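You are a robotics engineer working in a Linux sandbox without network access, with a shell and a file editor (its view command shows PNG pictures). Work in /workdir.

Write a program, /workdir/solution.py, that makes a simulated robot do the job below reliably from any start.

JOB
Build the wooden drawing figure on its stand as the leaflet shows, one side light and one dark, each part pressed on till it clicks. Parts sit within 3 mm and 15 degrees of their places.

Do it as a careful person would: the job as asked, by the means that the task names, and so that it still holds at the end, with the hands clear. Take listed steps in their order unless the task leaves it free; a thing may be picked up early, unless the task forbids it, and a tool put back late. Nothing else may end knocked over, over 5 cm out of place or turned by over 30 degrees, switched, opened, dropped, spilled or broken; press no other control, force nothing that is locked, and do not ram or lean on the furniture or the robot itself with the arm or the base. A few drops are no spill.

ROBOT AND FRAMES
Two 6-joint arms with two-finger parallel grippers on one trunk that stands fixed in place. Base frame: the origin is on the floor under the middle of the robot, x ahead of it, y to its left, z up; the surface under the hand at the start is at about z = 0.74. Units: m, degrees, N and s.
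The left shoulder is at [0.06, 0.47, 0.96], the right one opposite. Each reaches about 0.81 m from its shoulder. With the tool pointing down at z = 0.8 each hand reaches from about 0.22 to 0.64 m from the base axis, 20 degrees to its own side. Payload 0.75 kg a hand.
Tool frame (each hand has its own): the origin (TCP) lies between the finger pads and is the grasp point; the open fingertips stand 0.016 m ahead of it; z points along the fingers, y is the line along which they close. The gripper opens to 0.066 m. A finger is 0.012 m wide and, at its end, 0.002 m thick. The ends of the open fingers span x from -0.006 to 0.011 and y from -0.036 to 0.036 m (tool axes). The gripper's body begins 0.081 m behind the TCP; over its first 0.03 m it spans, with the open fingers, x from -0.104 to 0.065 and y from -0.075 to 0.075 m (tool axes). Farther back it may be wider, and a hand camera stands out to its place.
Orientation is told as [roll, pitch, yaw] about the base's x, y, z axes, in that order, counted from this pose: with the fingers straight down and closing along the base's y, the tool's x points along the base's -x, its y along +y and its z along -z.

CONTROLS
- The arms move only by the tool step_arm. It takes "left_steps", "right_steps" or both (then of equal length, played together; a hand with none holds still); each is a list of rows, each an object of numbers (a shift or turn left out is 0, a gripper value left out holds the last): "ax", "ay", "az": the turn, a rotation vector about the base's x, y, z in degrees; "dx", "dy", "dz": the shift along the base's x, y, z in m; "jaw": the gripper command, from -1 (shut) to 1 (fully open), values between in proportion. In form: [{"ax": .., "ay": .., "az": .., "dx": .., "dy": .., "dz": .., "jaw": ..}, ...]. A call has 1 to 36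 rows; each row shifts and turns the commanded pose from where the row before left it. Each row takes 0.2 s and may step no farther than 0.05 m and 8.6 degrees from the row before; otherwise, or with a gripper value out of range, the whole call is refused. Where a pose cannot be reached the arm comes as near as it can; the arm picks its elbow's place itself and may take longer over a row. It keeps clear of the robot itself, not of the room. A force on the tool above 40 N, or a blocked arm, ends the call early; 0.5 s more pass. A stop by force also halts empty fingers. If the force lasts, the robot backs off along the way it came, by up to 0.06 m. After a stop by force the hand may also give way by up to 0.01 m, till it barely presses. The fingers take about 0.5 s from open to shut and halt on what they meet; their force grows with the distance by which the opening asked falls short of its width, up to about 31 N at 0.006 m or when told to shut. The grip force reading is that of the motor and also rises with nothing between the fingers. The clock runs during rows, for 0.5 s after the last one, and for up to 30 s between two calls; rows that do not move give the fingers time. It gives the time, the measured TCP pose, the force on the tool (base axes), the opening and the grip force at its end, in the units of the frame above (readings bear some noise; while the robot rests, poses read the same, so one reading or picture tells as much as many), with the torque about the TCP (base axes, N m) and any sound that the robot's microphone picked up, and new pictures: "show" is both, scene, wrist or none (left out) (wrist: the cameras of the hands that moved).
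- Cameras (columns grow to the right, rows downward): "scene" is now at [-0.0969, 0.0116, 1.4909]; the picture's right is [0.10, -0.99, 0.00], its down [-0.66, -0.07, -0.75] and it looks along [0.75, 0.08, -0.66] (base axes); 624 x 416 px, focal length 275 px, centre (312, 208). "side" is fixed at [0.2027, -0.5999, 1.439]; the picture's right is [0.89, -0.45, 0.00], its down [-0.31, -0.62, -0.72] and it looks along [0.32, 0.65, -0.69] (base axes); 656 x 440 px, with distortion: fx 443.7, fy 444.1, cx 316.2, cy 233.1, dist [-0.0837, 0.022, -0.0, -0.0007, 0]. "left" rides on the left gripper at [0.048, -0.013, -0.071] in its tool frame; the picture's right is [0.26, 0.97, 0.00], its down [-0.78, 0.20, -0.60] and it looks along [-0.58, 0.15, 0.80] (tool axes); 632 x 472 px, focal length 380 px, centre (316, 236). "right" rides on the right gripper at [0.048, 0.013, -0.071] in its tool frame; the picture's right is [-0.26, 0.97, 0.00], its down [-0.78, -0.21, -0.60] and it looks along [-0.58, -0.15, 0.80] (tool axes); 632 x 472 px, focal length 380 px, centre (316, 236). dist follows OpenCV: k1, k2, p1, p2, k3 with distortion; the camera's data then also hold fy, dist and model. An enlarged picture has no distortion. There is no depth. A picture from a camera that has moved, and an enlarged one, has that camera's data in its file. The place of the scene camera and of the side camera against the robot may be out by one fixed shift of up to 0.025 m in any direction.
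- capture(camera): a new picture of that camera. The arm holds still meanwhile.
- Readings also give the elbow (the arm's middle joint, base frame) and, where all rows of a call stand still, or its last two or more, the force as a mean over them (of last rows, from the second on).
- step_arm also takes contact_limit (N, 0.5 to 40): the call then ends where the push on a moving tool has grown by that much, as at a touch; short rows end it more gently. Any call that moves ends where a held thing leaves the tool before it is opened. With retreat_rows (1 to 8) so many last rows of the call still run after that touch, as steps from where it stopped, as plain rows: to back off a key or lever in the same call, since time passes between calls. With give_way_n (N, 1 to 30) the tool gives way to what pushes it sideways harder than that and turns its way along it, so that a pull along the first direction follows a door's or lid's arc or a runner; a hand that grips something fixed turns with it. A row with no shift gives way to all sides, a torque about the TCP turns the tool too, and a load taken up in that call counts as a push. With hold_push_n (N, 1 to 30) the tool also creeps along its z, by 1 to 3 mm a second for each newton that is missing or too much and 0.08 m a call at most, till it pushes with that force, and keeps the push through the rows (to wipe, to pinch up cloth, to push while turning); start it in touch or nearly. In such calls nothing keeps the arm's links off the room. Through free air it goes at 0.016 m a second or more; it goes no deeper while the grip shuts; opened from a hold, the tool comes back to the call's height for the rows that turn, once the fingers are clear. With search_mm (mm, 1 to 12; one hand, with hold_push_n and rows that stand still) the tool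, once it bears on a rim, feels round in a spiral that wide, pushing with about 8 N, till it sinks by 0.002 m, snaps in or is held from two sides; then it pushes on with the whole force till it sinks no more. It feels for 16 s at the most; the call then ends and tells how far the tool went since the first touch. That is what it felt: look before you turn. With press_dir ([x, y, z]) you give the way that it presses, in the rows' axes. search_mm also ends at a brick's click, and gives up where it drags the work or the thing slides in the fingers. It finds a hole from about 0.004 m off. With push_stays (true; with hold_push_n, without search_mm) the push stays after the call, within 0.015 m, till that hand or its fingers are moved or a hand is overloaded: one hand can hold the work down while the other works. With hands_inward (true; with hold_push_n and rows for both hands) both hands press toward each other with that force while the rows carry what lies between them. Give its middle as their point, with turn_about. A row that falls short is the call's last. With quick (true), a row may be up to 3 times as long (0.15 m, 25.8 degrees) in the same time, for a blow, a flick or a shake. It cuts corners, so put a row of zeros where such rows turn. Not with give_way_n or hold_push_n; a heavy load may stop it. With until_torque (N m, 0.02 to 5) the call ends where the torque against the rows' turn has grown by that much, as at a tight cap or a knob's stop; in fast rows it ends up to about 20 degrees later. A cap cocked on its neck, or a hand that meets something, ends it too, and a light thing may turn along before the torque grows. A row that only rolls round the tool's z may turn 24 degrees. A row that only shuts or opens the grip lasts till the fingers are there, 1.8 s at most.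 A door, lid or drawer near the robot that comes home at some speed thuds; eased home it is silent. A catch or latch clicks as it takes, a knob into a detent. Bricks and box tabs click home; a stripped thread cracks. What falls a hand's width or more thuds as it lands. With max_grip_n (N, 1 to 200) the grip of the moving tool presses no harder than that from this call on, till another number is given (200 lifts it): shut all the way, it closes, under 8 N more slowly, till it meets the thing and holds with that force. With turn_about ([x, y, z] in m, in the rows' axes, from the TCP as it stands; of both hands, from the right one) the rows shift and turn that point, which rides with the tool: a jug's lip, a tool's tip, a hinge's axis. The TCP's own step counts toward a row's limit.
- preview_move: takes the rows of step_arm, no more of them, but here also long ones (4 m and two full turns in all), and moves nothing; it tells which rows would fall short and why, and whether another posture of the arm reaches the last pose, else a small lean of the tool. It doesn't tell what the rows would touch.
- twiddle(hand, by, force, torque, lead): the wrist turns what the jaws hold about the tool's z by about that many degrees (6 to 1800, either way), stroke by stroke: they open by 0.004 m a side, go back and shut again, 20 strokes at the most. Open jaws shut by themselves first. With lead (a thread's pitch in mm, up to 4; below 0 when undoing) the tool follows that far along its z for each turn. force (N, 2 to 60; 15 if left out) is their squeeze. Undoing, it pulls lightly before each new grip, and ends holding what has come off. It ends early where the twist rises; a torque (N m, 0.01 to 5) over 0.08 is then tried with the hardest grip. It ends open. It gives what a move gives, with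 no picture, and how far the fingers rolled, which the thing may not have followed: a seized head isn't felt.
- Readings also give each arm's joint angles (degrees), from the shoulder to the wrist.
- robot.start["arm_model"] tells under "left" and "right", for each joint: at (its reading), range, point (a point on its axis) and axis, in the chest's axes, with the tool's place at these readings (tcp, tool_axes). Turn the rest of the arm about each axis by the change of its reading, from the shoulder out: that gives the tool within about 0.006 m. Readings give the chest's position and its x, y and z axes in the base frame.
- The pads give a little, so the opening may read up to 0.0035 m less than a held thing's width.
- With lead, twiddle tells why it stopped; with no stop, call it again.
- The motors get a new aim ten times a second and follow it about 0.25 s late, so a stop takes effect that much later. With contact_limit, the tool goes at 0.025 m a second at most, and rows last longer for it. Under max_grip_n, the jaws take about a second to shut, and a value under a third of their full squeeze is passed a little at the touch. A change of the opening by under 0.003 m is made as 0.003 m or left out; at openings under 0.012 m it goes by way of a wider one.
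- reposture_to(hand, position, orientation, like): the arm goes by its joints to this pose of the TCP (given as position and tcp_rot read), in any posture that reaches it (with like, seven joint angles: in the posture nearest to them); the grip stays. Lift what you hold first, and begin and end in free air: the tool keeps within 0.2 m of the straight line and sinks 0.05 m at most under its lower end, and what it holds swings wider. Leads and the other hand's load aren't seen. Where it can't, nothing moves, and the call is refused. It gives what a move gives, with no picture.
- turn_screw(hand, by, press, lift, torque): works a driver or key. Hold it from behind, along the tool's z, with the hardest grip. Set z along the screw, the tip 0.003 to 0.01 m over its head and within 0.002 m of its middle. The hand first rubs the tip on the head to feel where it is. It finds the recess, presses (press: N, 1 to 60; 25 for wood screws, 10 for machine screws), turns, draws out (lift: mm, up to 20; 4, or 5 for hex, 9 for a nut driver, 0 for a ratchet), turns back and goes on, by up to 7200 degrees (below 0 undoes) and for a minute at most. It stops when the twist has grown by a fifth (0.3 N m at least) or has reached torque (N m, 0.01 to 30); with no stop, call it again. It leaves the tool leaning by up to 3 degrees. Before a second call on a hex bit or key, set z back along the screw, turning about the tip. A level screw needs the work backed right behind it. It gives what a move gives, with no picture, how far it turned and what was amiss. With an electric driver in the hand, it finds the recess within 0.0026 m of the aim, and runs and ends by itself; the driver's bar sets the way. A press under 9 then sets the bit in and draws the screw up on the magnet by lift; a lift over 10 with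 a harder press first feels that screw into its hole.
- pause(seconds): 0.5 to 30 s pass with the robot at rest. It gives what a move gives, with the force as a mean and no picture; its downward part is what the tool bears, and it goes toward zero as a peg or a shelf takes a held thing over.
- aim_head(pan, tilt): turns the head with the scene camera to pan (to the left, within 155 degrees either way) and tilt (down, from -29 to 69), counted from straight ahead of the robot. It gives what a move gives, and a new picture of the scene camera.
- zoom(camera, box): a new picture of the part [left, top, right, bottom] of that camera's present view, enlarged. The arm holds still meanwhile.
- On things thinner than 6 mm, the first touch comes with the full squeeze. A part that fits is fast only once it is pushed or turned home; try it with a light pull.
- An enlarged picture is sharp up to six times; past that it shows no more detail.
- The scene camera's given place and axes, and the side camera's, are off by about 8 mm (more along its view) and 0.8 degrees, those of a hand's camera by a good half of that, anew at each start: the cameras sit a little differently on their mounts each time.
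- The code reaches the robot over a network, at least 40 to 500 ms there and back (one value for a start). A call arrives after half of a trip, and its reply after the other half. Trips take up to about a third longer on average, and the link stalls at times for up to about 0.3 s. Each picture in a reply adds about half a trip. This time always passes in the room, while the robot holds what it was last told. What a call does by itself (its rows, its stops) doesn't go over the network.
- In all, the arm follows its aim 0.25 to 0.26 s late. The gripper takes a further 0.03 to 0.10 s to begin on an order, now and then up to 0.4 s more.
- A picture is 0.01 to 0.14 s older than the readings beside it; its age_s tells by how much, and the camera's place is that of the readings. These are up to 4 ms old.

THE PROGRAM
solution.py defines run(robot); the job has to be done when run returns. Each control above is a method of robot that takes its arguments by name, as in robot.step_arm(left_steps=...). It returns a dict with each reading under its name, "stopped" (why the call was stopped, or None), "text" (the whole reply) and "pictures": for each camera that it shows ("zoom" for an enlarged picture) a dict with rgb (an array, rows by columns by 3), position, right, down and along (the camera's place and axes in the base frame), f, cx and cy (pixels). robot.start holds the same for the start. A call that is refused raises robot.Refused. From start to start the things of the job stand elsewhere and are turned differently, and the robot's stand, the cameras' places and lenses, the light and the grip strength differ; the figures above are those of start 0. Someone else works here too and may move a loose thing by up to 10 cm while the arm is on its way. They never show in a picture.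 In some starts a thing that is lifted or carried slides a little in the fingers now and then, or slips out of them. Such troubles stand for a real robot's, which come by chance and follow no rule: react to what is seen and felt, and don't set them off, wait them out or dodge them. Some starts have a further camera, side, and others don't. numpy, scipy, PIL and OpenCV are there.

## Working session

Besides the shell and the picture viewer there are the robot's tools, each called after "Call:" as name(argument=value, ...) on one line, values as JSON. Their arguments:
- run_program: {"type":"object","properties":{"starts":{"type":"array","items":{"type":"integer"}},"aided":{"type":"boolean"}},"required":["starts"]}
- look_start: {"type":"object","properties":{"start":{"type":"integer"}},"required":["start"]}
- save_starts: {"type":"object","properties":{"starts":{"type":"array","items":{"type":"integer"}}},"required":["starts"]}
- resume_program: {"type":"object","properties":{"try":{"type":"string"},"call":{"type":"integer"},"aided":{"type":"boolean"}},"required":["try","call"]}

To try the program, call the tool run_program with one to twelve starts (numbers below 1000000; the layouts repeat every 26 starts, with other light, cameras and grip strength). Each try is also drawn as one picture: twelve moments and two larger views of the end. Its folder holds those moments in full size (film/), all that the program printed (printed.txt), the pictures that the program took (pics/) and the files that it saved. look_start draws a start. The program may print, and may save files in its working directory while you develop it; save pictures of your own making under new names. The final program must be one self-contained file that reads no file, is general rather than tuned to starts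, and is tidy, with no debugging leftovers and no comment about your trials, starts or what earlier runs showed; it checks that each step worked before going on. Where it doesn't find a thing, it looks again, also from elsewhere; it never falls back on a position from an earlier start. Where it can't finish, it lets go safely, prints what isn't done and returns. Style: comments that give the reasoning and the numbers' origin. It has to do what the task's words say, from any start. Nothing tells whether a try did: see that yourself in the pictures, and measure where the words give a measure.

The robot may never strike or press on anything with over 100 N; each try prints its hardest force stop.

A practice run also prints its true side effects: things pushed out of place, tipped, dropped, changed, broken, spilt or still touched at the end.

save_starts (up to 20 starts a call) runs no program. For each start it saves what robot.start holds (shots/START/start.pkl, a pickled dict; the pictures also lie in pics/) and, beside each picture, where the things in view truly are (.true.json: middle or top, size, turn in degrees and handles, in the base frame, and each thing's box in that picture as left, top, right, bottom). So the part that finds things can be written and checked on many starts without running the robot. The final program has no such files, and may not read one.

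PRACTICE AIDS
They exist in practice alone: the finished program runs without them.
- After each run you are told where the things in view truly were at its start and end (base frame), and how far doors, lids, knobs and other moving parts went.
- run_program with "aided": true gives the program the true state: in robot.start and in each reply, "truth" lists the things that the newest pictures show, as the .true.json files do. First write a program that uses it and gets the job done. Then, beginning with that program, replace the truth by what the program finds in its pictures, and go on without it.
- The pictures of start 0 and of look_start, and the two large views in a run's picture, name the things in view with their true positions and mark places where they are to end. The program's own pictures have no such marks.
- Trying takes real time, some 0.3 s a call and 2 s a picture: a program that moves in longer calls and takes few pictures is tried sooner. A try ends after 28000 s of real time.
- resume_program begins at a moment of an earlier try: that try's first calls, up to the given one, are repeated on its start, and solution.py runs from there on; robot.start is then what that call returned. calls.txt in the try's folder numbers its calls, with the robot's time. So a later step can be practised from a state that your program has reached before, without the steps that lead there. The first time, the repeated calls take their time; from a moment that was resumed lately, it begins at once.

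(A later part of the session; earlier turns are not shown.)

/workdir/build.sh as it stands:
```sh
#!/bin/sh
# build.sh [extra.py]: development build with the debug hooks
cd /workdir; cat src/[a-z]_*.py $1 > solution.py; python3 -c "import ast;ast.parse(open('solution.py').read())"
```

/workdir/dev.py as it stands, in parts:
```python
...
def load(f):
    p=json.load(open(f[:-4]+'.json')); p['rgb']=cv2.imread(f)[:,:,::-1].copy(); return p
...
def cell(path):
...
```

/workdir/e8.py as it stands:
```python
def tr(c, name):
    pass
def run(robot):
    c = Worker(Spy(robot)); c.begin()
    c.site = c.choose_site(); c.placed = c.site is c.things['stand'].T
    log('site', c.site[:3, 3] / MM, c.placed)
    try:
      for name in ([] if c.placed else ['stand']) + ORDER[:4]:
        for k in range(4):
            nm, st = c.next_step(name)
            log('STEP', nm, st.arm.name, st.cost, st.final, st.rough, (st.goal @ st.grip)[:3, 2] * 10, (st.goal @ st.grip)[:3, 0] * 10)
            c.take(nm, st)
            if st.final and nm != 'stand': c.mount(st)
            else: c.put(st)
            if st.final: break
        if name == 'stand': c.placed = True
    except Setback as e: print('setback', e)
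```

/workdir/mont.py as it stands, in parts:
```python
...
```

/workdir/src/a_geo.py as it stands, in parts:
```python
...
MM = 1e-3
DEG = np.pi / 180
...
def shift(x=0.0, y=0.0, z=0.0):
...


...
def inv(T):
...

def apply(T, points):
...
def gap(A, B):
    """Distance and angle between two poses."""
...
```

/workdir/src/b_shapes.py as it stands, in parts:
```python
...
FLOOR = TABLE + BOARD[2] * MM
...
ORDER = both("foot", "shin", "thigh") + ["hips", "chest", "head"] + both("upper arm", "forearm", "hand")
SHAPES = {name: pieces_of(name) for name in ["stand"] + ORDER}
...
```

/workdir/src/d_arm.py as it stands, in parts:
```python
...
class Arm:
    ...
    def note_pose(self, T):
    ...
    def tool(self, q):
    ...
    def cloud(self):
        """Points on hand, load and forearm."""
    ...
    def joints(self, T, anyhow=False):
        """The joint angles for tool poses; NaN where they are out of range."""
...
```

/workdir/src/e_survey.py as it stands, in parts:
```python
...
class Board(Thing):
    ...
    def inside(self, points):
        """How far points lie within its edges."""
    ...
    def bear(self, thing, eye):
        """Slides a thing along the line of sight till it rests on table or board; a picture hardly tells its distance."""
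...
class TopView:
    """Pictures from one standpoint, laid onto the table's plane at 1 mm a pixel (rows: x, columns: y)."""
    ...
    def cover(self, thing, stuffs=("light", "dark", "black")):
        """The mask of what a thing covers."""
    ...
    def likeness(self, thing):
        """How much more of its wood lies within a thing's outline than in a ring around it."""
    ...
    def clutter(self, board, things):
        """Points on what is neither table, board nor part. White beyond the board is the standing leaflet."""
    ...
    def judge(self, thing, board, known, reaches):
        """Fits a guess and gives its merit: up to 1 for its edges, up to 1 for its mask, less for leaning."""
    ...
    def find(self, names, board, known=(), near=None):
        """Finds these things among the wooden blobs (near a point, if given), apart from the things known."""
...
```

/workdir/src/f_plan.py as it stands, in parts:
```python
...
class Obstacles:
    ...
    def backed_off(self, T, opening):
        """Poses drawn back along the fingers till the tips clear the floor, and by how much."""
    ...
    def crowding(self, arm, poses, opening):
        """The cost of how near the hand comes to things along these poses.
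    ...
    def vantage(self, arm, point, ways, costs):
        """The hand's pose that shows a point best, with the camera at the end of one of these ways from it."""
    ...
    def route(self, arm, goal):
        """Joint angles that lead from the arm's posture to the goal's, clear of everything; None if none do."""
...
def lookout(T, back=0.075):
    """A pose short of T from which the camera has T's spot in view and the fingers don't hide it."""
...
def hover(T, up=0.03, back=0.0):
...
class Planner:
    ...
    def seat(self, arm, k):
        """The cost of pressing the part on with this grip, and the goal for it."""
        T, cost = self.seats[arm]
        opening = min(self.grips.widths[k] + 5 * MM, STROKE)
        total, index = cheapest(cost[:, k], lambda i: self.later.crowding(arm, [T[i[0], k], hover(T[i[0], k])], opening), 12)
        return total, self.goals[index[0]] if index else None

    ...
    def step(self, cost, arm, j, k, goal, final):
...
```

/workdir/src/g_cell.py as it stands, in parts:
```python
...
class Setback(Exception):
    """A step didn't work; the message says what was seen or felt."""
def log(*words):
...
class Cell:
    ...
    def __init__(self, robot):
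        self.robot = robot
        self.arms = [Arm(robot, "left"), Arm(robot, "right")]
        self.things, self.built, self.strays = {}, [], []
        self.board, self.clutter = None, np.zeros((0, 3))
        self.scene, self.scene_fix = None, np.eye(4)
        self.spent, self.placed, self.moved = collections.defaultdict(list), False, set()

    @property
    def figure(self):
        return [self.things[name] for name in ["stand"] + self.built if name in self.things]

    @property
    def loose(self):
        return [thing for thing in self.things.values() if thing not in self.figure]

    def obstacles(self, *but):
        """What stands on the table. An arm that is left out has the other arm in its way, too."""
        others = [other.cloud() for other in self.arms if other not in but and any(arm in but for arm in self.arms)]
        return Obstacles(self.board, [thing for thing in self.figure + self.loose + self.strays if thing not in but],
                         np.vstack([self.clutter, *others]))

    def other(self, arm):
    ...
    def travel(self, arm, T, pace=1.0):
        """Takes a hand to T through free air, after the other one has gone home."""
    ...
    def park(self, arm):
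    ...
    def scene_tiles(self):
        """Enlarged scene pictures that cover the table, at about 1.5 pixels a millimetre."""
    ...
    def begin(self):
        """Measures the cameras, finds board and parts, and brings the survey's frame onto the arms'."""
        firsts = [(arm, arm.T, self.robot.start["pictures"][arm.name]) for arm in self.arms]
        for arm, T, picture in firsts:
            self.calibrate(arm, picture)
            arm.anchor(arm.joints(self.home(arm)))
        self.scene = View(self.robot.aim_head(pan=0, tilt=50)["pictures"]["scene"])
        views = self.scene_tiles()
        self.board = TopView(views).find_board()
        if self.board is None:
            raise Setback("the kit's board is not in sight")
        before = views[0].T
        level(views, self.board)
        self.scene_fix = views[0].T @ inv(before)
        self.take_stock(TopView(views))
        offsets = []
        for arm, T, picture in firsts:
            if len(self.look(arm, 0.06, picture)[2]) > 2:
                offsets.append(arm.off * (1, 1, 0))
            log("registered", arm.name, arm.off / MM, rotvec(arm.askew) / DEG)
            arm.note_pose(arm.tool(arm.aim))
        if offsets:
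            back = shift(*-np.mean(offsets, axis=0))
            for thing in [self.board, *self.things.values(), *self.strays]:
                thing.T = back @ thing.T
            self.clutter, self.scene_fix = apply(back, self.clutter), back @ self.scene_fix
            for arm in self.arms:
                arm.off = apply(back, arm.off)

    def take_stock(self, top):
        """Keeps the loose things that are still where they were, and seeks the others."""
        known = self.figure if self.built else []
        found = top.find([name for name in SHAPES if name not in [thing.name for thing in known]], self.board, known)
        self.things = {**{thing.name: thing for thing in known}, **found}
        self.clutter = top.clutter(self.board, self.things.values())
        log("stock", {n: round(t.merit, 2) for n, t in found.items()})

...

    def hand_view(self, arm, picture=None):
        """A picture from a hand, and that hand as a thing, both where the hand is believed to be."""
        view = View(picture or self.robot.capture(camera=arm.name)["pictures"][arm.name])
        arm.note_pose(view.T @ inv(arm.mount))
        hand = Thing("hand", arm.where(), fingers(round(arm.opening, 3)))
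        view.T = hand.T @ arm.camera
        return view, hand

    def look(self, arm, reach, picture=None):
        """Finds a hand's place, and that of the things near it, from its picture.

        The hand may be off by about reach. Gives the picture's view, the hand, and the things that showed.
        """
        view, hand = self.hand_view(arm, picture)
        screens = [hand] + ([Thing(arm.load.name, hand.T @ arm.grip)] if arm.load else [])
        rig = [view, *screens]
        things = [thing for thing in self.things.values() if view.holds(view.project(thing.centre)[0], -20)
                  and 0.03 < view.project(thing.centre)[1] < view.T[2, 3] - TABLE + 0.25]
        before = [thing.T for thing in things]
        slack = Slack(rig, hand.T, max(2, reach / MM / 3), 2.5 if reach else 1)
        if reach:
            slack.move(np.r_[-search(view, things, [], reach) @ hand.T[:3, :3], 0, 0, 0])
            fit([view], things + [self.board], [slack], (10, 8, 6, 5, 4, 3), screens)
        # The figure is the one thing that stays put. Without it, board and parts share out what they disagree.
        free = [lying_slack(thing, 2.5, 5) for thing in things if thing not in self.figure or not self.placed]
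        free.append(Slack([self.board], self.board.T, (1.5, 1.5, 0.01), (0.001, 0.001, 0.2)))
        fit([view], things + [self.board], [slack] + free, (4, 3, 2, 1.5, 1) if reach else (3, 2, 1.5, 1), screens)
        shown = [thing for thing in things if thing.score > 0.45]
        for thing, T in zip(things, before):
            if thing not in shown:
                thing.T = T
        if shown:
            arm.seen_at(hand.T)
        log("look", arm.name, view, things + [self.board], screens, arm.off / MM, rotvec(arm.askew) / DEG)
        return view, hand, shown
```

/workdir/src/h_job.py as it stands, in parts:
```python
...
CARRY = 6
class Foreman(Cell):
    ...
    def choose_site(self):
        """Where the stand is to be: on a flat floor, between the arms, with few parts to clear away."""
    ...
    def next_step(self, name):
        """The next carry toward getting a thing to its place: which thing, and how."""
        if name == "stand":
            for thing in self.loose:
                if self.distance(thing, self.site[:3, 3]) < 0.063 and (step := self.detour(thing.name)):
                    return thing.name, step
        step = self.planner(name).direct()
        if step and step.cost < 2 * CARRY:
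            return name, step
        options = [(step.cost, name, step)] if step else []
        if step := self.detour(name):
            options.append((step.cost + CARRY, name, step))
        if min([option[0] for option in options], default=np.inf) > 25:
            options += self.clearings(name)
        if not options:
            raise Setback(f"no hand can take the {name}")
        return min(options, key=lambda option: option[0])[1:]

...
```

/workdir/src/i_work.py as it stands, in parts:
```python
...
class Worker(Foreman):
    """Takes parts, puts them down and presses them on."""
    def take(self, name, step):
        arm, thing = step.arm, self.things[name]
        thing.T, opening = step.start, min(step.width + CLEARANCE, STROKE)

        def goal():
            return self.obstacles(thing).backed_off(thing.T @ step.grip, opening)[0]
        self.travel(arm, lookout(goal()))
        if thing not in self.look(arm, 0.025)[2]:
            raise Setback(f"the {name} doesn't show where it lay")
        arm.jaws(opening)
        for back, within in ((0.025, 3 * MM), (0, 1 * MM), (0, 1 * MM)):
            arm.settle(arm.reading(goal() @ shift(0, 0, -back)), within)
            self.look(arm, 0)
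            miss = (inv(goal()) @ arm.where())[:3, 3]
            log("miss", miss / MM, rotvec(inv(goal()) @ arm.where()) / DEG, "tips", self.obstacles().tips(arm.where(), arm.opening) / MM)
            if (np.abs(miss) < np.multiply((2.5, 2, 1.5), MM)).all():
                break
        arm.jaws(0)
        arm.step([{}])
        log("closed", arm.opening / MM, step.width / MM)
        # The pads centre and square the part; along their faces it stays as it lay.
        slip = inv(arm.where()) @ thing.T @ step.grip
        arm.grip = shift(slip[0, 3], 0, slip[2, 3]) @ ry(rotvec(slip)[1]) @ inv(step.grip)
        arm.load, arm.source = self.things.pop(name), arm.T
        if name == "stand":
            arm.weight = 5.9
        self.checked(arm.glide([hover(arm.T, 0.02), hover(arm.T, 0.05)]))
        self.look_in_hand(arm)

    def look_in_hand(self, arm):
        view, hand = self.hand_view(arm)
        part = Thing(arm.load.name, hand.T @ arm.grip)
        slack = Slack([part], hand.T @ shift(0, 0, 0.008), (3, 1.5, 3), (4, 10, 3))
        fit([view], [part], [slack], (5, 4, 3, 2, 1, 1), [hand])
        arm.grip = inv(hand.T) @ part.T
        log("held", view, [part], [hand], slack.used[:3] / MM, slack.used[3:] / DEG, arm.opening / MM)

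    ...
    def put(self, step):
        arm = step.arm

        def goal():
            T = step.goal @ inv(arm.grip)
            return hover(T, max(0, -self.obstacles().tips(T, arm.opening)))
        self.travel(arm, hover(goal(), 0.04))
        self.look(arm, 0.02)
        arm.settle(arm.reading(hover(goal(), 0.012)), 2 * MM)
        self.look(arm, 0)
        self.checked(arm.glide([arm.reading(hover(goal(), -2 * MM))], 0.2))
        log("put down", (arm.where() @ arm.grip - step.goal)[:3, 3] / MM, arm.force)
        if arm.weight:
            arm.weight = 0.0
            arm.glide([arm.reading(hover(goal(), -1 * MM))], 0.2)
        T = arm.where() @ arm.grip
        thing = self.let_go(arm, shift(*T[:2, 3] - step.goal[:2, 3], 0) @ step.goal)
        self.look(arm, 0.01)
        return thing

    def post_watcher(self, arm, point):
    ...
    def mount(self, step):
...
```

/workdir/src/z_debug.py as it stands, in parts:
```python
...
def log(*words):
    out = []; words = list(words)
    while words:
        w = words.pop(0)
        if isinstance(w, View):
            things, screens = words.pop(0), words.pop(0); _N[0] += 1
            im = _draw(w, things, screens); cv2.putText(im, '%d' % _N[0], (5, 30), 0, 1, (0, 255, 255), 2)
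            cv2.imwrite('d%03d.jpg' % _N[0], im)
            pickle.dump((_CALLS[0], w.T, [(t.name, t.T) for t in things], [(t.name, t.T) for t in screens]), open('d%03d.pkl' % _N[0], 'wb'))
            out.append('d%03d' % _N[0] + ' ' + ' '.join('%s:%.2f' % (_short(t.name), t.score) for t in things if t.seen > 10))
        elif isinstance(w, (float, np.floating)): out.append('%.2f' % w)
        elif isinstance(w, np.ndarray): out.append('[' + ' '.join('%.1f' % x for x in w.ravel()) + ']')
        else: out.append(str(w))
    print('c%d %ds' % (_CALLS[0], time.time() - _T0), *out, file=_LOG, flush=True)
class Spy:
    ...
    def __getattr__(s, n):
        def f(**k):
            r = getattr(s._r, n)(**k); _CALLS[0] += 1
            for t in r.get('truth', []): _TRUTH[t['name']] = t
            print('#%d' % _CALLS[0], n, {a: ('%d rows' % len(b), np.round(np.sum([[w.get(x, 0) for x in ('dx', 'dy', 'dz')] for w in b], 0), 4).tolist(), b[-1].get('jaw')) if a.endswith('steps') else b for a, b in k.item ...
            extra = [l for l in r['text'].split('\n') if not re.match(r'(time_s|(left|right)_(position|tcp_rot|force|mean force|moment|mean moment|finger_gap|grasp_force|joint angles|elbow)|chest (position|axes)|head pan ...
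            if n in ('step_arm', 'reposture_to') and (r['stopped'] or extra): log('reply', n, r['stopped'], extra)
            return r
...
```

```bash
cd /workdir && for s in 1 4 7; do cut -c1-250 runs/018_start$s/log.txt; done; cat > t2.py <<'E'
from dev import *
c=cell('states/start4/state.pkl'); c.site=c.choose_site(); c.placed=True
for a in c.arms: print(a.q/DEG, a.opening, a.cloud().shape, a.cloud().min(0), a.cloud().max(0))
nm,st=c.next_step('light foot'); arm=st.arm
T=lookout(c.obstacles().backed_off(st.start@st.grip,.03)[0]); print(T, arm.joints(T)/DEG)
print(c.obstacles().route(arm,arm.joints(T,anyhow=True)))
print(c.obstacles(arm).route(arm,arm.joints(T,anyhow=True)))
E
export OMP_NUM_THREADS=1 OPENBLAS_NUM_THREADS=1; python3 t2.py
```

```text
c0 0s calibrated left 0.66 [-0.2 -1.0 0.9]
c1 2s calibrated right 0.69 [-11.4 -1.2 11.4]
c9 73s stock {'head': np.float64(1.77), 'dark hand': np.float64(1.76), 'light hand': np.float64(1.75), 'hips': np.float64(1.74), 'stand': np.float64(1.71), 'light thigh': np.float64(1.71), 'light foot': np.float64(1.71), 'dark thigh': np.float64(1.67
c9 74s look left d001 he:0.93 liha:0.88 hi:0.90 st:0.76 lith:0.91 lifa:0.91 bo:0.92 [0.9 2.9 1.9] [-3.5 -3.4 4.0]
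c9 74s registered left [0.9 2.9 1.9] [-3.5 -3.4 4.0]
c9 75s look right d002 daha:0.93 st:0.78 lifo:0.88 dath:0.82 dash:0.79 dafa:0.83 daupar:0.87 dafo:0.82 bo:0.93 [-5.3 10.4 1.3] [0.3 1.7 -7.4]
c9 75s registered right [-5.3 10.4 1.3] [0.3 1.7 -7.4]
c9 75s site [459.7 25.7 749.8] True
c9 76s STEP light foot right 14.02 False True [-0.3 6.3 -7.8] [0.5 -7.8 -6.3]
c0 0s calibrated left 0.66 [2.2 1.9 -1.6]
c1 2s calibrated right 0.67 [-5.0 -3.3 9.9]
c11 76s stock {'light hand': np.float64(1.78), 'head': np.float64(1.77), 'stand': np.float64(1.73), 'light shin': np.float64(1.72), 'dark thigh': np.float64(1.7), 'light thigh': np.float64(1.68), 'dark upper arm': np.float64(1.68), 'light upper arm':
c11 76s look left d001 he:0.90 lith:0.93 lifa:0.80 bo:0.91 [-4.1 18.2 1.5] [0.8 -1.6 -0.7]
c11 76s registered left [-4.1 18.2 1.5] [0.8 -1.6 -0.7]
c11 77s look right d002 st:0.88 dath:0.86 daupar:0.88 liupar:0.87 ch:0.69 dafo:0.86 dash:0.92 dafa:0.89 bo:0.93 [-5.5 14.4 4.6] [0.8 3.4 0.1]
c11 77s registered right [-5.5 14.4 4.6] [0.8 3.4 0.1]
c11 77s site [461.0 75.3 749.5] True
c11 81s STEP light foot left 6.48 False False [3.8 6.6 -6.4] [-3.2 -5.6 -7.7]
c0 0s calibrated left 0.68 [-3.4 -3.8 4.4]
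c1 2s calibrated right 0.62 [1.2 2.7 -3.2]
c9 66s stock {'light hand': np.float64(1.81), 'light thigh': np.float64(1.8), 'light shin': np.float64(1.77), 'head': np.float64(1.76), 'dark thigh': np.float64(1.74), 'dark upper arm': np.float64(1.71), 'light upper arm': np.float64(1.71), 'hips': n
c9 67s look left d001 liha:0.86 lith:0.89 lish:0.92 he:0.90 st:0.89 lifa:0.79 bo:0.91 [16.3 22.8 0.2] [-6.3 -3.2 -4.0]
c9 67s registered left [16.3 22.8 0.2] [-6.3 -3.2 -4.0]
c9 69s look right d002 dath:0.94 daupar:0.90 st:0.88 lifo:0.84 dafa:0.89 ch:0.79 dafo:0.80 dash:0.86 bo:0.94 [14.2 13.9 0.5] [-0.6 -0.1 0.1]
c9 69s registered right [14.2 13.9 0.5] [-0.6 -0.1 0.1]
c9 69s site [464.2 -86.6 751.0] True
c9 71s STEP light foot right 10.28 False False [-0.0 -4.7 -8.8] [-0.0 8.8 -4.7]
[-13.24 -35.27 121.35   0.    93.92 -13.24] 0.0659 (467, 3) [-0.1   0.4   1.04] [0.35 0.58 1.3 ]
[-13.24 -35.27 121.35   0.    93.92 -13.24] 0.0659 (467, 3) [-0.1  -0.58  1.04] [ 0.35 -0.4   1.3 ]
[[-0.34 -0.87 -0.35  0.37]
 [-0.72  0.48 -0.5   0.13]
 [ 0.61  0.08 -0.79  0.83]
 [ 0.    0.    0.    1.  ]] [32.37 34.15 93.76 43.79 62.6  70.36]
None
None
```

```bash
cd /workdir && cat >> src/z_debug.py <<'E'
import ctypes, glob, os
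cv2.setNumThreads(1)
for _f in glob.glob(os.path.dirname(np.__file__) + '/../*.libs/*openblas*'):
    for _n in ('scipy_openblas_set_num_threads64_', 'scipy_openblas_set_num_threads'):
        try: getattr(ctypes.CDLL(_f), _n)(1)
        except Exception: pass
E
sed -i "s/print('c%d %ds' % (_CALLS\[0\], time.time() - _T0)/print('c%d %ds %dp' % (_CALLS[0], time.time() - _T0, time.process_time())/" src/z_debug.py
sed -i 's/log("stock", {n: round(t.merit, 2) for n, t in found.items()})/log("stock", *[f"{n}:{t.merit:.2f}" for n, t in found.items()], "MISSING", [n for n in SHAPES if n not in self.things])/' src/g_cell.py
./build.sh e8.py
```

```text
(no output)
```

Call:
run_program(starts=[1,4,7])

```text
start 1: the program ran to its end; ended at 77 s after 35 calls; force stops 0; side effects: none; picture: runs/019_start1/film.png
truly, at the start (base frame, m): weighted figure stand middle [0.462, 0.02, 0.83], turned -90.0 degrees; light foot middle [0.602, -0.057, 0.749], turned 177.0 degrees; light shin middle [0.313, 0.248, 0.756], turned -180.0 degrees; light thigh middle [0.614, 0.214, 0.75], turned 100.0 degrees; dark foot middle [0.365, -0.057, 0.758], turned 86.0 degrees; dark shin middle [0.404, -0.12, 0.757], turned 61.0 degrees; dark thigh middle [0.477, -0.13, 0.759], turned 100.0 degrees; hips middle [0.416, 0.152, 0.764], turned 145.0 degrees; chest middle [0.311, -0.029, 0.762], turned -87.0 degrees; head middle [0.527, 0.24, 0.772], turned -90.0 degrees; light upper arm middle [0.569, 0.08, 0.757], turned -1.0 degrees; light forearm middle [0.391, 0.291, 0.755], turned -10.0 degrees; light hand middle [0.459, 0.243, 0.755], turned 8.0 degrees; dark upper arm middle [0.406, -0.073, 0.757], turned 96.0 degrees; dark forearm middle [0.468, -0.092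, 0.755], turned -66.0 degrees; dark hand middle [0.54, -0.182, 0.755], turned 100.0 degrees
truly, at the end (base frame, m): weighted figure stand middle [0.462, 0.02, 0.83], turned -90.0 degrees; light foot middle [0.412, -0.183, 0.758], turned -95.0 degrees; light shin middle [0.312, 0.25, 0.755], turned 147.0 degrees; light thigh middle [0.614, 0.214, 0.75], turned 100.0 degrees; dark foot middle [0.365, -0.057, 0.758], turned 86.0 degrees; dark shin middle [0.404, -0.12, 0.757], turned 61.0 degrees; dark thigh middle [0.477, -0.13, 0.759], turned 100.0 degrees; hips middle [0.416, 0.153, 0.764], turned 145.0 degrees; chest middle [0.311, -0.029, 0.762], turned -87.0 degrees; head middle [0.527, 0.24, 0.772], turned -90.0 degrees; light upper arm middle [0.569, 0.08, 0.757], turned 3.0 degrees; light forearm middle [0.391, 0.291, 0.755], turned -10.0 degrees; light hand middle [0.459, 0.243, 0.755], turned 8.0 degrees; dark upper arm middle [0.406, -0.073, 0.757], turned 96.0 degrees; dark forearm middle [0.468, -0.092, 0.755], turned -66.0 degrees; dark hand middle [0.54, -0.182, 0.755], turned 100.0 degrees
setback the light foot doesn't show where it lay

start 4: the program ran to its end; ended at 43 s after 13 calls; force stops 0; side effects: none; picture: runs/019_start4/film.png
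truly, at the start (base frame, m): weighted figure stand middle [0.462, 0.07, 0.83], turned -90.0 degrees; light foot middle [0.348, 0.091, 0.758], turned -30.0 degrees; light shin middle [0.276, 0.313, 0.749], turned 112.0 degrees; light thigh middle [0.461, 0.21, 0.759], turned 131.0 degrees; dark foot middle [0.364, -0.023, 0.758], turned -10.0 degrees; dark shin middle [0.358, -0.073, 0.757], turned 19.0 degrees; dark thigh middle [0.324, -0.189, 0.759], turned 162.0 degrees; hips middle [0.562, 0.096, 0.764], turned 89.0 degrees; chest middle [0.442, -0.283, 0.755], turned 171.0 degrees; head middle [0.527, 0.29, 0.772], turned -90.0 degrees; light upper arm middle [0.587, 0.017, 0.748], turned -50.0 degrees; light forearm middle [0.412, 0.322, 0.755], turned -14.0 degrees; light hand middle [0.349, 0.346, 0.755], turned 24.0 degrees; dark upper arm middle [0.428, -0.046, 0.757], turned -46.0 degrees; dark forearm middle [0.467, -0.099, 0.755], turned -2.0 degrees; dark hand middle [0.61, 0.095, 0.746], turned 132.0 degrees
truly, at the end (base frame, m): weighted figure stand middle [0.462, 0.07, 0.83], turned -90.0 degrees; light foot middle [0.382, 0.13, 0.758], turned -40.0 degrees; light shin middle [0.276, 0.313, 0.749], turned 112.0 degrees; light thigh middle [0.461, 0.21, 0.759], turned 131.0 degrees; dark foot middle [0.364, -0.023, 0.758], turned -10.0 degrees; dark shin middle [0.358, -0.073, 0.757], turned 19.0 degrees; dark thigh middle [0.324, -0.189, 0.759], turned 162.0 degrees; hips middle [0.562, 0.096, 0.764], turned 89.0 degrees; chest middle [0.442, -0.283, 0.755], turned 171.0 degrees; head middle [0.527, 0.29, 0.772], turned -90.0 degrees; light upper arm middle [0.587, 0.017, 0.748], turned -50.0 degrees; light forearm middle [0.412, 0.322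, 0.755], turned -14.0 degrees; light hand middle [0.349, 0.346, 0.755], turned 24.0 degrees; dark upper arm middle [0.428, -0.046, 0.757], turned -46.0 degrees; dark forearm middle [0.467, -0.099, 0.755], turned -2.0 degrees; dark hand middle [0.61, 0.095, 0.746], turned 132.0 degrees
setback the light foot doesn't show where it lay

start 7: the program ran to its end; ended at 83 s after 43 calls; force stops 0; side effects: figure light foot is still touched; picture: runs/019_start7/film.png
truly, at the start (base frame, m): weighted figure stand middle [0.462, -0.08, 0.83], turned -90.0 degrees; light foot middle [0.595, -0.125, 0.749], turned -37.0 degrees; light shin middle [0.44, 0.14, 0.757], turned -41.0 degrees; light thigh middle [0.344, 0.2, 0.759], turned 99.0 degrees; dark foot middle [0.34, -0.303, 0.758], turned 46.0 degrees; dark shin middle [0.457, -0.318, 0.757], turned -88.0 degrees; dark thigh middle [0.624, -0.265, 0.75], turned -148.0 degrees; hips middle [0.555, -0.022, 0.764], turned -96.0 degrees; chest middle [0.326, -0.438, 0.755], turned 173.0 degrees; head middle [0.527, 0.14, 0.772], turned -90.0 degrees; light upper arm middle [0.274, -0.191, 0.748], turned 173.0 degrees; light forearm middle [0.52, 0.19, 0.755], turned -11.0 degrees; light hand middle [0.606, 0.147, 0.746], turned -54.0 degrees; dark upper arm middle [0.464, -0.209, 0.757], turned 180.0 degrees; dark forearm middle [0.396, -0.306, 0.755], turned 60.0 degrees; dark hand middle [0.491, -0.348, 0.755], turned 151.0 degrees
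truly, at the end (base frame, m): weighted figure stand middle [0.462, -0.08, 0.83], turned -90.0 degrees; light foot middle [0.41, -0.249, 0.808], turned 91.0 degrees; light shin middle [0.44, 0.14, 0.757], turned -41.0 degrees; light thigh middle [0.344, 0.2, 0.759], turned 99.0 degrees; dark foot middle [0.34, -0.303, 0.758], turned 46.0 degrees; dark shin middle [0.457, -0.318, 0.757], turned -88.0 degrees; dark thigh middle [0.624, -0.265, 0.75], turned -148.0 degrees; hips middle [0.555, -0.022, 0.764], turned -96.0 degrees; chest middle [0.326, -0.438, 0.755], turned 173.0 degrees; head middle [0.527, 0.14, 0.772], turned -90.0 degrees; light upper arm middle [0.274, -0.191, 0.748], turned 173.0 degrees; light forearm middle [0.52, 0.19, 0.755], turned -11.0 degrees; light hand middle [0.606, 0.147, 0.746], turned -54.0 degrees; dark upper arm middle [0.464, -0.209, 0.757], turned 180.0 degrees; dark forearm middle [0.396, -0.306, 0.755], turned 60.0 degrees; dark hand middle [0.491, -0.348, 0.755], turned 151.0 degrees
setback the right arm has no clear way
```

```bash
cd /workdir && for s in 1 4 7; do tail -n +3 runs/019_start$s/log.txt | cut -c1-330; echo; done; python3 mont.py v/a.png 3 0.7 runs/019_start1/d00[3-9].jpg runs/019_start1/d01*.jpg
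```

```text
c9 61s 30p stock head:1.78 light hand:1.77 dark hand:1.75 hips:1.75 light foot:1.72 stand:1.71 light thigh:1.71 dark thigh:1.68 light forearm:1.65 dark shin:1.62 light shin:1.62 dark forearm:1.61 dark foot:1.59 dark upper arm:1.58 chest:1.33 MISSING ['light upper arm']
c9 62s 31p look left d001 he:0.93 liha:0.86 hi:0.90 st:0.76 lith:0.90 lifa:0.90 bo:0.93 [0.7 2.0 2.1] [-3.5 -3.3 4.0]
c9 62s 31p registered left [0.7 2.0 2.1] [-3.5 -3.3 4.0]
c9 62s 32p look right d002 daha:0.93 lifo:0.88 st:0.78 dath:0.83 dash:0.79 dafa:0.84 dafo:0.82 daupar:0.85 bo:0.93 [-5.5 9.5 1.2] [0.3 1.7 -7.5]
c9 62s 32p registered right [-5.5 9.5 1.2] [0.3 1.7 -7.5]
c9 62s 32p site [459.7 25.8 749.8] True
c9 63s 33p STEP light foot right 14.07 False True [-3.3 5.3 -7.8] [4.4 -6.5 -6.3]
c10 85s 33p reply step_arm None ["right joints allow a turn about the tool's z of: [230.0, -110.0]"]
c11 87s 33p look right d003 lifo:0.87 [-1.9 2.5 3.2] [-0.4 1.2 -6.5]
c12 88s 33p reply step_arm None ["right joints allow a turn about the tool's z of: [230.0, -110.0]"]
c13 89s 33p reply step_arm None ["right joints allow a turn about the tool's z of: [220.0, -120.0]"]
c14 91s 33p look right d004 lifo:0.89 [-1.9 2.4 1.6] [-0.4 1.3 -6.4]
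c14 91s 33p miss [2.7 1.2 -21.3] [-0.1 -0.2 0.4] tips 7.74
c15 92s 33p reply step_arm None ["right joints allow a turn about the tool's z of: [220.0, -130.0]"]
c16 95s 33p reply step_arm None ["right joints allow a turn about the tool's z of: [220.0, -120.0]"]
c17 97s 33p reply step_arm None ["right joints allow a turn about the tool's z of: [220.0, -120.0]"]
c18 99s 33p reply step_arm None ["right joints allow a turn about the tool's z of: [220.0, -120.0]"]
c19 100s 33p look right d005 lifo:0.85 lith:0.81 [-2.0 2.3 1.4] [-0.7 0.9 -6.4]
c19 100s 33p miss [-1.7 -1.1 -0.7] [-0.2 -0.9 -0.4] tips 3.30
c20 103s 33p reply step_arm None ["right joints allow a turn about the tool's z of: [220.0, -120.0]"]
c21 104s 33p reply step_arm None ["right joints allow a turn about the tool's z of: [220.0, -120.0]"]
c21 104s 33p closed 25.10 41.62
c22 106s 33p reply step_arm None ["right joints allow a turn about the tool's z of: [220.0, -130.0]"]
c23 108s 33p held d006 lifo:0.25 [-2.8 0.4 -1.1] [1.1 -2.5 -1.2] 25.10
c24 113s 33p reply step_arm None ["right joints allow a turn about the tool's z of: [290.0, -50.0]"]
c25 116s 34p look right d007 dath:0.50 dash:0.57 dafa:0.78 ch:0.37 [0.3 0.1 5.2] [-0.4 -0.6 -7.1]
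c26 118s 34p reply step_arm None ["right joints allow a turn about the tool's z of: [290.0, -50.0]"]
c27 120s 34p reply step_arm None ["right joints allow a turn about the tool's z of: [290.0, -50.0]"]
c28 121s 34p look right d008 dash:0.68 dafo:0.82 daupar:0.69 ch:0.36 [1.2 0.5 5.0] [-0.2 -0.6 -6.8]
c29 125s 34p reply step_arm None ["right joints allow a turn about the tool's z of: [290.0, -50.0]"]
c29 125s 34p put down [1.3 -1.0 3.3] [-7.1 -4.9 12.3]
c30 129s 34p reply step_arm None ["right joints allow a turn about the tool's z of: [290.0, -50.0]"]
c31 131s 34p reply step_arm None ["right joints allow a turn about the tool's z of: [290.0, -50.0]"]
c32 133s 34p reply step_arm None ["right joints allow a turn about the tool's z of: [290.0, -50.0]"]
c33 136s 35p look right d009 dath:0.34 dash:0.74 dafo:0.61 daupar:0.85 ch:0.51 lifo:0.10 bo:0.78 [1.4 2.6 4.7] [-0.1 -0.9 -7.1]
c33 136s 35p STEP light foot right 9.06 True False [0.0 8.3 -5.6] [0.0 -5.6 -8.3]
c34 141s 35p reply step_arm None ["right joints allow a turn about the tool's z of: [120.0, -220.0]"]
c35 142s 36p look right d010 dath:0.88 lifo:0.06 bo:0.88 [-1.2 3.3 5.3] [-0.1 1.6 -7.5]

c11 64s 32p stock light hand:1.76 head:1.75 light shin:1.73 stand:1.72 dark upper arm:1.72 dark thigh:1.71 light thigh:1.68 light upper arm:1.66 chest:1.65 dark foot:1.65 light foot:1.63 dark shin:1.62 hips:1.59 dark forearm:1.59 light forearm:1.57 MISSING ['dark hand']
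c11 64s 32p look left d001 he:0.90 lith:0.92 lifa:0.80 bo:0.91 [-4.2 18.7 1.3] [0.8 -1.6 -0.7]
c11 64s 32p registered left [-4.2 18.7 1.3] [0.8 -1.6 -0.7]
c11 65s 33p look right d002 daupar:0.88 dath:0.85 liupar:0.87 ch:0.69 dafo:0.86 dash:0.92 dafa:0.88 bo:0.93 [-5.3 14.8 4.6] [0.8 3.4 0.2]
c11 65s 33p registered right [-5.3 14.8 4.6] [0.8 3.4 0.2]
c11 65s 33p site [460.1 73.3 749.4] True
c11 69s 37p STEP light foot left 6.13 False False [3.8 6.6 -6.4] [-3.2 -5.6 -7.7]
c12 90s 37p reply step_arm None ["left joints allow a turn about the tool's z of: [240.0, -100.0]"]
c13 92s 37p look left d003 st:0.90 lifo:0.00 bo:0.90 [-1.0 0.9 -0.2] [-0.4 -1.3 -1.5]

c9 56s 28p stock light hand:1.81 light thigh:1.80 head:1.75 light shin:1.74 dark thigh:1.73 hips:1.70 stand:1.69 dark upper arm:1.67 light upper arm:1.67 light forearm:1.66 light foot:1.63 dark forearm:1.63 dark hand:1.60 chest:1.57 dark foot:1.55 dark shin:1.51 MISSING []
c9 57s 29p look left d001 liha:0.85 lith:0.89 he:0.89 lish:0.92 st:0.89 lifa:0.79 bo:0.91 [15.1 34.0 1.3] [-6.4 -3.1 -3.4]
c9 57s 29p registered left [15.1 34.0 1.3] [-6.4 -3.1 -3.4]
c9 58s 30p look right d002 dath:0.94 st:0.88 daupar:0.90 lifo:0.84 dafa:0.88 ch:0.79 dafo:0.56 dash:0.84 bo:0.94 [8.1 23.7 -0.3] [-0.8 -0.4 0.5]
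c9 58s 30p registered right [8.1 23.7 -0.3] [-0.8 -0.4 0.5]
c9 58s 30p site [463.9 -87.4 750.9] True
c9 60s 31p STEP light foot right 10.13 False False [4.1 -2.3 -8.8] [-7.6 4.4 -4.7]
c10 83s 31p reply step_arm None ["right joints allow a turn about the tool's z of: [220.0, -120.0]"]
c11 85s 32p look right d003 hi:0.78 lifo:0.88 [1.1 -11.8 4.3] [0.5 -0.5 1.1]
c12 86s 32p reply step_arm None ["right joints allow a turn about the tool's z of: [220.0, -120.0]"]
c13 88s 32p reply step_arm None ["right joints allow a turn about the tool's z of: [220.0, -130.0]"]
c14 89s 32p look right d004 lifo:0.87 [1.0 -11.6 3.6] [0.4 -0.7 1.2]
c14 89s 32p miss [0.6 1.7 -22.7] [-0.4 -0.9 0.0] tips 20.18
c15 91s 32p reply step_arm None ["right joints allow a turn about the tool's z of: [210.0, -130.0]"]
c16 93s 32p reply step_arm None ["right joints allow a turn about the tool's z of: [210.0, -130.0]"]
c17 95s 32p reply step_arm None ["right joints allow a turn about the tool's z of: [210.0, -130.0]"]
c18 96s 32p reply step_arm None ["right joints allow a turn about the tool's z of: [210.0, -130.0]"]
c19 98s 32p look right d005 lifo:0.91 [1.0 -11.7 3.6] [0.3 -0.9 1.2]
c19 98s 32p miss [-0.3 -1.7 0.4] [-1.3 -1.5 -0.5] tips 0.68
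c20 100s 32p reply step_arm None ["right joints allow a turn about the tool's z of: [210.0, -130.0]"]
c21 101s 32p reply step_arm None ["right joints allow a turn about the tool's z of: [210.0, -130.0]"]
c21 101s 32p closed 42.60 43.42
c22 103s 32p reply step_arm None ["right joints allow a turn about the tool's z of: [210.0, -130.0]"]
c23 105s 32p held d006 lifo:0.94 [0.3 0.7 -1.6] [5.1 -0.2 -1.6] 42.60
c24 114s 33p reply step_arm None ["right joints allow a turn about the tool's z of: [60.0, -290.0]"]
c25 117s 33p look right d007 daupar:0.50 dafa:0.67 daha:0.73 dash:0.56 [-2.0 -4.0 1.2] [1.9 1.4 0.5]
c26 120s 33p reply step_arm None ["right joints allow a turn about the tool's z of: [50.0, -300.0]"]
c27 123s 33p look right d008 daupar:0.47 dafa:0.41 daha:0.78 dash:0.41 [-3.3 -4.2 0.2] [2.3 1.2 0.5]
c28 126s 33p reply step_arm None ["right joints allow a turn about the tool's z of: [40.0, -300.0]"]
c28 126s 33p put down [-1.0 -1.2 0.2] [-6.0 -0.8 14.4]
c29 128s 33p reply step_arm None ["right joints allow a turn about the tool's z of: [40.0, -300.0]"]
c30 130s 33p reply step_arm None ["right joints allow a turn about the tool's z of: [40.0, -300.0]"]
c31 133s 33p reply step_arm None ["right joints allow a turn about the tool's z of: [50.0, -290.0]"]
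c32 135s 34p look right d009 dath:0.82 daupar:0.58 dafa:0.74 daha:0.80 dafo:0.67 dash:0.66 lifo:0.89 [-4.7 -3.9 0.5] [0.9 0.4 0.8]
c32 135s 34p STEP light foot right 8.80 True False [0.1 8.2 -5.7] [0.2 -5.7 -8.2]
c33 139s 34p reply step_arm None ["right joints allow a turn about the tool's z of: [130.0, -210.0]"]
c34 141s 35p look right d010 daupar:0.89 dafa:0.75 daha:0.89 dafo:0.62 dash:0.77 lifo:0.90 bo:0.77 [1.5 -6.8 2.9] [-1.5 0.5 0.5]
c35 142s 35p reply step_arm None ["right joints allow a turn about the tool's z of: [130.0, -210.0]"]
c36 144s 35p reply step_arm None ["right joints allow a turn about the tool's z of: [130.0, -210.0]"]
c37 146s 35p look right d011 dafo:0.67 dash:0.78 lifo:0.90 [1.1 -6.0 2.3] [-0.8 0.2 0.6]
c37 146s 35p miss [0.0 -0.1 -21.5] [0.1 0.7 0.1] tips 20.52
c38 147s 35p reply step_arm None ["right joints allow a turn about the tool's z of: [140.0, -210.0]"]
c39 149s 35p look right d012 dafo:0.60 lifo:0.86 [0.9 -6.1 1.9] [-1.0 0.3 0.6]
c39 149s 35p miss [0.4 -0.1 0.5] [-1.6 -1.3 -1.1] tips 1.90
c40 151s 35p reply step_arm None ["right joints allow a turn about the tool's z of: [140.0, -210.0]"]
c41 153s 35p reply step_arm None ["right joints allow a turn about the tool's z of: [140.0, -210.0]"]
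c41 153s 35p closed 42.80 43.67
c42 156s 35p reply step_arm None ["right joints allow a turn about the tool's z of: [130.0, -210.0]"]
c43 157s 35p held d013 lifo:0.82 [0.4 0.1 -1.3] [2.4 -0.9 1.8] 42.80
```

View /workdir/v/a.png

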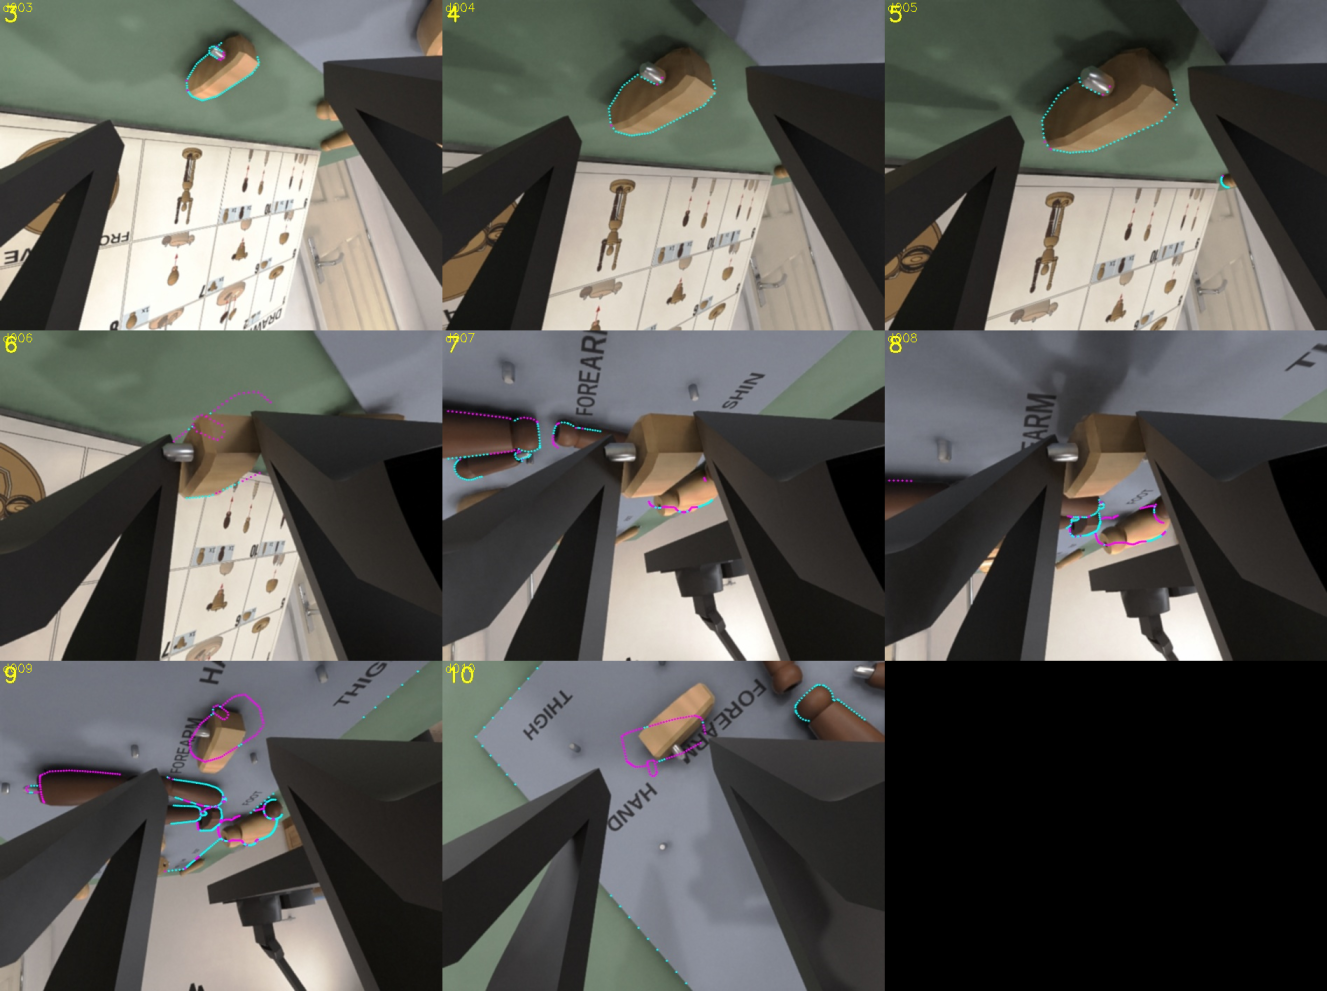

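```bash
cd /workdir && python3 - <<'E'
p='src/g_cell.py'; s=open(p).read()
s=s.replace("self.things, self.built, self.strays = {}, [], []","self.things, self.built = {}, []")
s=s.replace("self.figure + self.loose + self.strays if","self.things.values() if")
s=s.replace("[self.board, *self.things.values(), *self.strays]","[self.board, *self.things.values()]")
s=s.replace("self.board, self.clutter = None, np.zeros((0, 3))","self.board, self.clutter, self.hints = None, np.zeros((0, 3)), np.zeros((0, 3))")
a=s.index('        self.take_stock(TopView(views))'); b=s.index('    def hand_view')
s=s[:a]+'''        self.survey(views)
        offsets = []
        for arm, T, picture in firsts:
            view, hand, shown = self.look(arm, 0.06, picture)
            if len(shown) > 2:
                offsets.append(arm.off * (1, 1, 0))
                if self.missing:
                    self.take_stock(TopView([view], [hand]))
            arm.note_pose(arm.tool(arm.aim))
        if offsets:
            back = shift(*-np.mean(offsets, axis=0))
            for thing in [self.board, *self.things.values()]:
                thing.T = back @ thing.T
            self.clutter, self.scene_fix = apply(back, self.clutter), back @ self.scene_fix
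            for arm in self.arms:
                arm.off = apply(back, arm.off)
        if self.missing:
            self.seek(self.missing)

    def take_stock(self, top):
        """Checks the loose things against a view from above, and seeks all others in what is left over."""
        sure = self.figure if self.placed else []
        shows = top.seen & (sum((top.cover(thing) for thing in sure), np.zeros(top.seen.shape)) == 0)
        unseen, doubtful = [], []
        for thing in [thing for thing in self.things.values() if thing not in sure]:
            mask, T = top.cover(thing) > 0, thing.T
            if shows[mask].sum() <= 0.75 * mask.sum():
                unseen.append(thing)
            elif top.judge(thing, self.board, [other for other in self.things.values() if other is not thing], (3, 2, 1.5, 1)) > 1.5:
                sure = sure + [thing]
            else:
                thing.T = T
                doubtful.append(thing)
        held = [arm.load for arm in self.arms if arm.load]
        found = top.find([name for name in SHAPES if name not in [thing.name for thing in sure + held]], self.board, sure + unseen)
        for thing in unseen:
            # A thing that is believed to lie out of view only gives way to a clear find.
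            if thing.name in found and found[thing.name].merit < max(1.5, thing.merit - 0.1):
                del found[thing.name]
        for thing in doubtful:
            if top.likeness(thing) < 0.3 or any(np.linalg.norm(other.centre - thing.centre) < 0.012 for other in found.values()):
                del self.things[thing.name]
        self.things.update(found)
        log("stock", "doubtful", [t.name for t in doubtful], *[f"{n}:{t.merit:.2f}" for n, t in found.items()], "MISSING", self.missing)

    def survey(self, views=None):
        """Takes stock with the scene camera. Notes where missing parts may be: unexplained wood, or behind the figure."""
        if not views:
            for arm in self.arms:
                self.park(arm)
        top = TopView(views or self.scene_tiles())
        self.take_stock(top)
        self.clutter = top.clutter(self.board, self.things.values())
        left = top.wood > 0.5
        for thing in self.loose:
            left &= cv2.dilate(top.cover(thing), np.ones((7, 7))) == 0
        self.hints = top.grid[left & (self.board.inside(top.grid) > -0.1)][::20]

    def seek(self, names):
        """Looks for things from close above, all over the table, the likeliest spots first."""
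        spots = np.array([(x, y, FLOOR) for x in (0.34, 0.57) for y in (-0.38, -0.19, 0, 0.19, 0.38)])
        spots[:, :2] += self.random.uniform(-0.03, 0.03, (len(spots), 2))
        ways = np.array([(x, y, z) for x in (-0.14, -0.07, 0) for y in (-0.08, 0, 0.08) for z in (0.24, 0.3)])
        while len(spots) and set(names) & set(self.missing):
            near = np.linalg.norm(spots[:, None] - self.hints, axis=2) < 0.13
            best = near.sum(1).argmax()
            arm = self.arms[int(spots[best, 1] < 0)]
            T = self.obstacles().vantage(arm, spots[best], ways, 15 * np.linalg.norm(ways[:, :2], axis=1))
            spots, self.hints = np.delete(spots, best, 0), self.hints[~near[best]]
            if T is not None:
                self.travel(arm, T)
                view, hand, _ = self.look(arm, 0.03)
                self.take_stock(TopView([view], [hand]))

'''+s[b:]
s=s.replace('''    def obstacles(self, *but):''','''    @property
    def missing(self):
        return [name for name in SHAPES if name not in [*self.things, *(arm.load.name for arm in self.arms if arm.load)]]

    def obstacles(self, *but):''')
s=s.replace("self.spent, self.placed, self.moved = collections.defaultdict(list), False, set()","self.spent, self.placed, self.moved = collections.defaultdict(list), False, set()\n        self.random = np.random.default_rng(0)")
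s=s.replace('''            if thing not in shown:
                thing.T = T
''','''            if thing not in shown:
                thing.T = T
            elif thing in self.loose:
                self.board.bear(thing, view.T[:3, 3])
''')
open(p,'w').write(s)

p='src/f_plan.py'; s=open(p).read()
s=s.replace("lambda i: self.later.crowding(arm, [T[i[0], k], hover(T[i[0], k])], opening), 12)","lambda i: 3 * self.later.crowding(arm, [T[i[0], k], hover(T[i[0], k])], opening), 12)")
open(p,'w').write(s)
p='src/h_job.py'; s=open(p).read()
s=s.replace("if step and step.cost < 2 * CARRY:\n            return name, step","if step and step.cost < CARRY + 2:\n            return name, step")
open(p,'w').write(s)

p='src/i_work.py'; s=open(p).read()
s=s.replace('''        if thing not in self.look(arm, 0.025)[2]:
            raise Setback(f"the {name} doesn't show where it lay")
''','''        planned = goal()
        view, hand, _ = self.look(arm, 0.025)
        if thing.score < 0.65:
            self.take_stock(TopView([view], [hand]))
            self.spent[name].append((arm.name, planned))
        far, turned = gap(planned, goal())
        if self.things.get(name) is not thing or thing.score < 0.45 or far > 0.012 or turned > 12 * DEG:
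            return False
''')
s=s.replace('''        self.look_in_hand(arm)

''','''        self.look_in_hand(arm)
        return True

''')
s=s.replace("        arm.grip = inv(hand.T) @ part.T\n        log(\"held\"","        if part.score > 0.5:\n            arm.grip = inv(hand.T) @ part.T\n        log(\"held\"")
s=s.replace('''        self.look(arm, 0.01)
        return thing
''','''        view, hand, _ = self.look(arm, 0.01)
        if thing.score < 0.65:
            self.take_stock(TopView([view], [hand]))
''')
open(p,'w').write(s)
p='src/z_debug.py'; s=open(p).read()
s=s.replace("|left_joint","|left_joint").replace("r'(time_s|","r'((left|right) joints allow a turn about the tool.s z of|time_s|")
open(p,'w').write(s)
E
cat > e8.py <<'E'
def run(robot):
    c = Worker(Spy(robot)); c.begin()
    c.site = c.choose_site(); c.placed = c.site is c.things['stand'].T
    log('site', c.site[:3, 3] / MM, c.placed)
    try:
      for name in ([] if c.placed else ['stand']) + ORDER[:3]:
        for k in range(6):
            if name not in c.things: c.survey()
            if name not in c.things: c.seek([name])
            nm, st = c.next_step(name)
            log('STEP', nm, st.arm.name, st.cost, st.final, st.rough, (st.goal @ st.grip)[:3, 2] * 10, (st.goal @ st.grip)[:3, 0] * 10)
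            if not c.take(nm, st): continue
            if st.final and nm != 'stand': c.mount(st)
            else: c.put(st)
            if st.final: break
        if name == 'stand': c.placed = True
    except Setback as e: print('setback', e)
E
./build.sh e8.py; export OMP_NUM_THREADS=1 OPENBLAS_NUM_THREADS=1; python3 t1.py 1 4 7
```

```text
1 33s [0.46 0.02] 21 lifo:r21>(0.39,-0.20,lR) lifo:r9>(0.42,-0.20,u) lifo:r9 dafo:r6>(0.42,-0.20,l) dafo:r6 Hch:r27>(0.41,-0.32,l) lish:l2>(0.41,0.26,l) lish:l0 dash:r0 lith:l0 dath:r0 hi:l2 ch:r10>(0.47,-0.35,u) ch:r2 he:l0 liupar:l0 daupar:r0 lifo:l0 dafo:r0 liha:l7 daha:r4
4 18s [0.46 0.07] 19 lifo:l9>(0.37,0.21,u) lifo:l5 dafo:r7>(0.39,-0.15,l) dafo:r6 Hliupar:r8>(0.42,-0.17,l) Hdaha:l17>(0.41,0.21,lR) lish:l0 dash:r0 lith:l0 dath:r0 hi:l9 ch:r2 he:l0 liupar:l3 daupar:r1 lifo:l0 dafo:r1 liha:l3 daha:l4
7 15s [ 0.46 -0.08] 19 lifo:r15>(0.37,-0.22,l) lifo:r14 dafo:r9 Hhi:l10>(0.40,0.26,lR) lish:l0 dash:r1 lith:l0 dath:r1 hi:l3 ch:r21>(0.38,-0.20,u) ch:r2 he:l0 liupar:r3 daupar:r0 lifo:l0 dafo:r0 liha:l6>(0.41,0.28,lR) liha:l2 daha:r3
```

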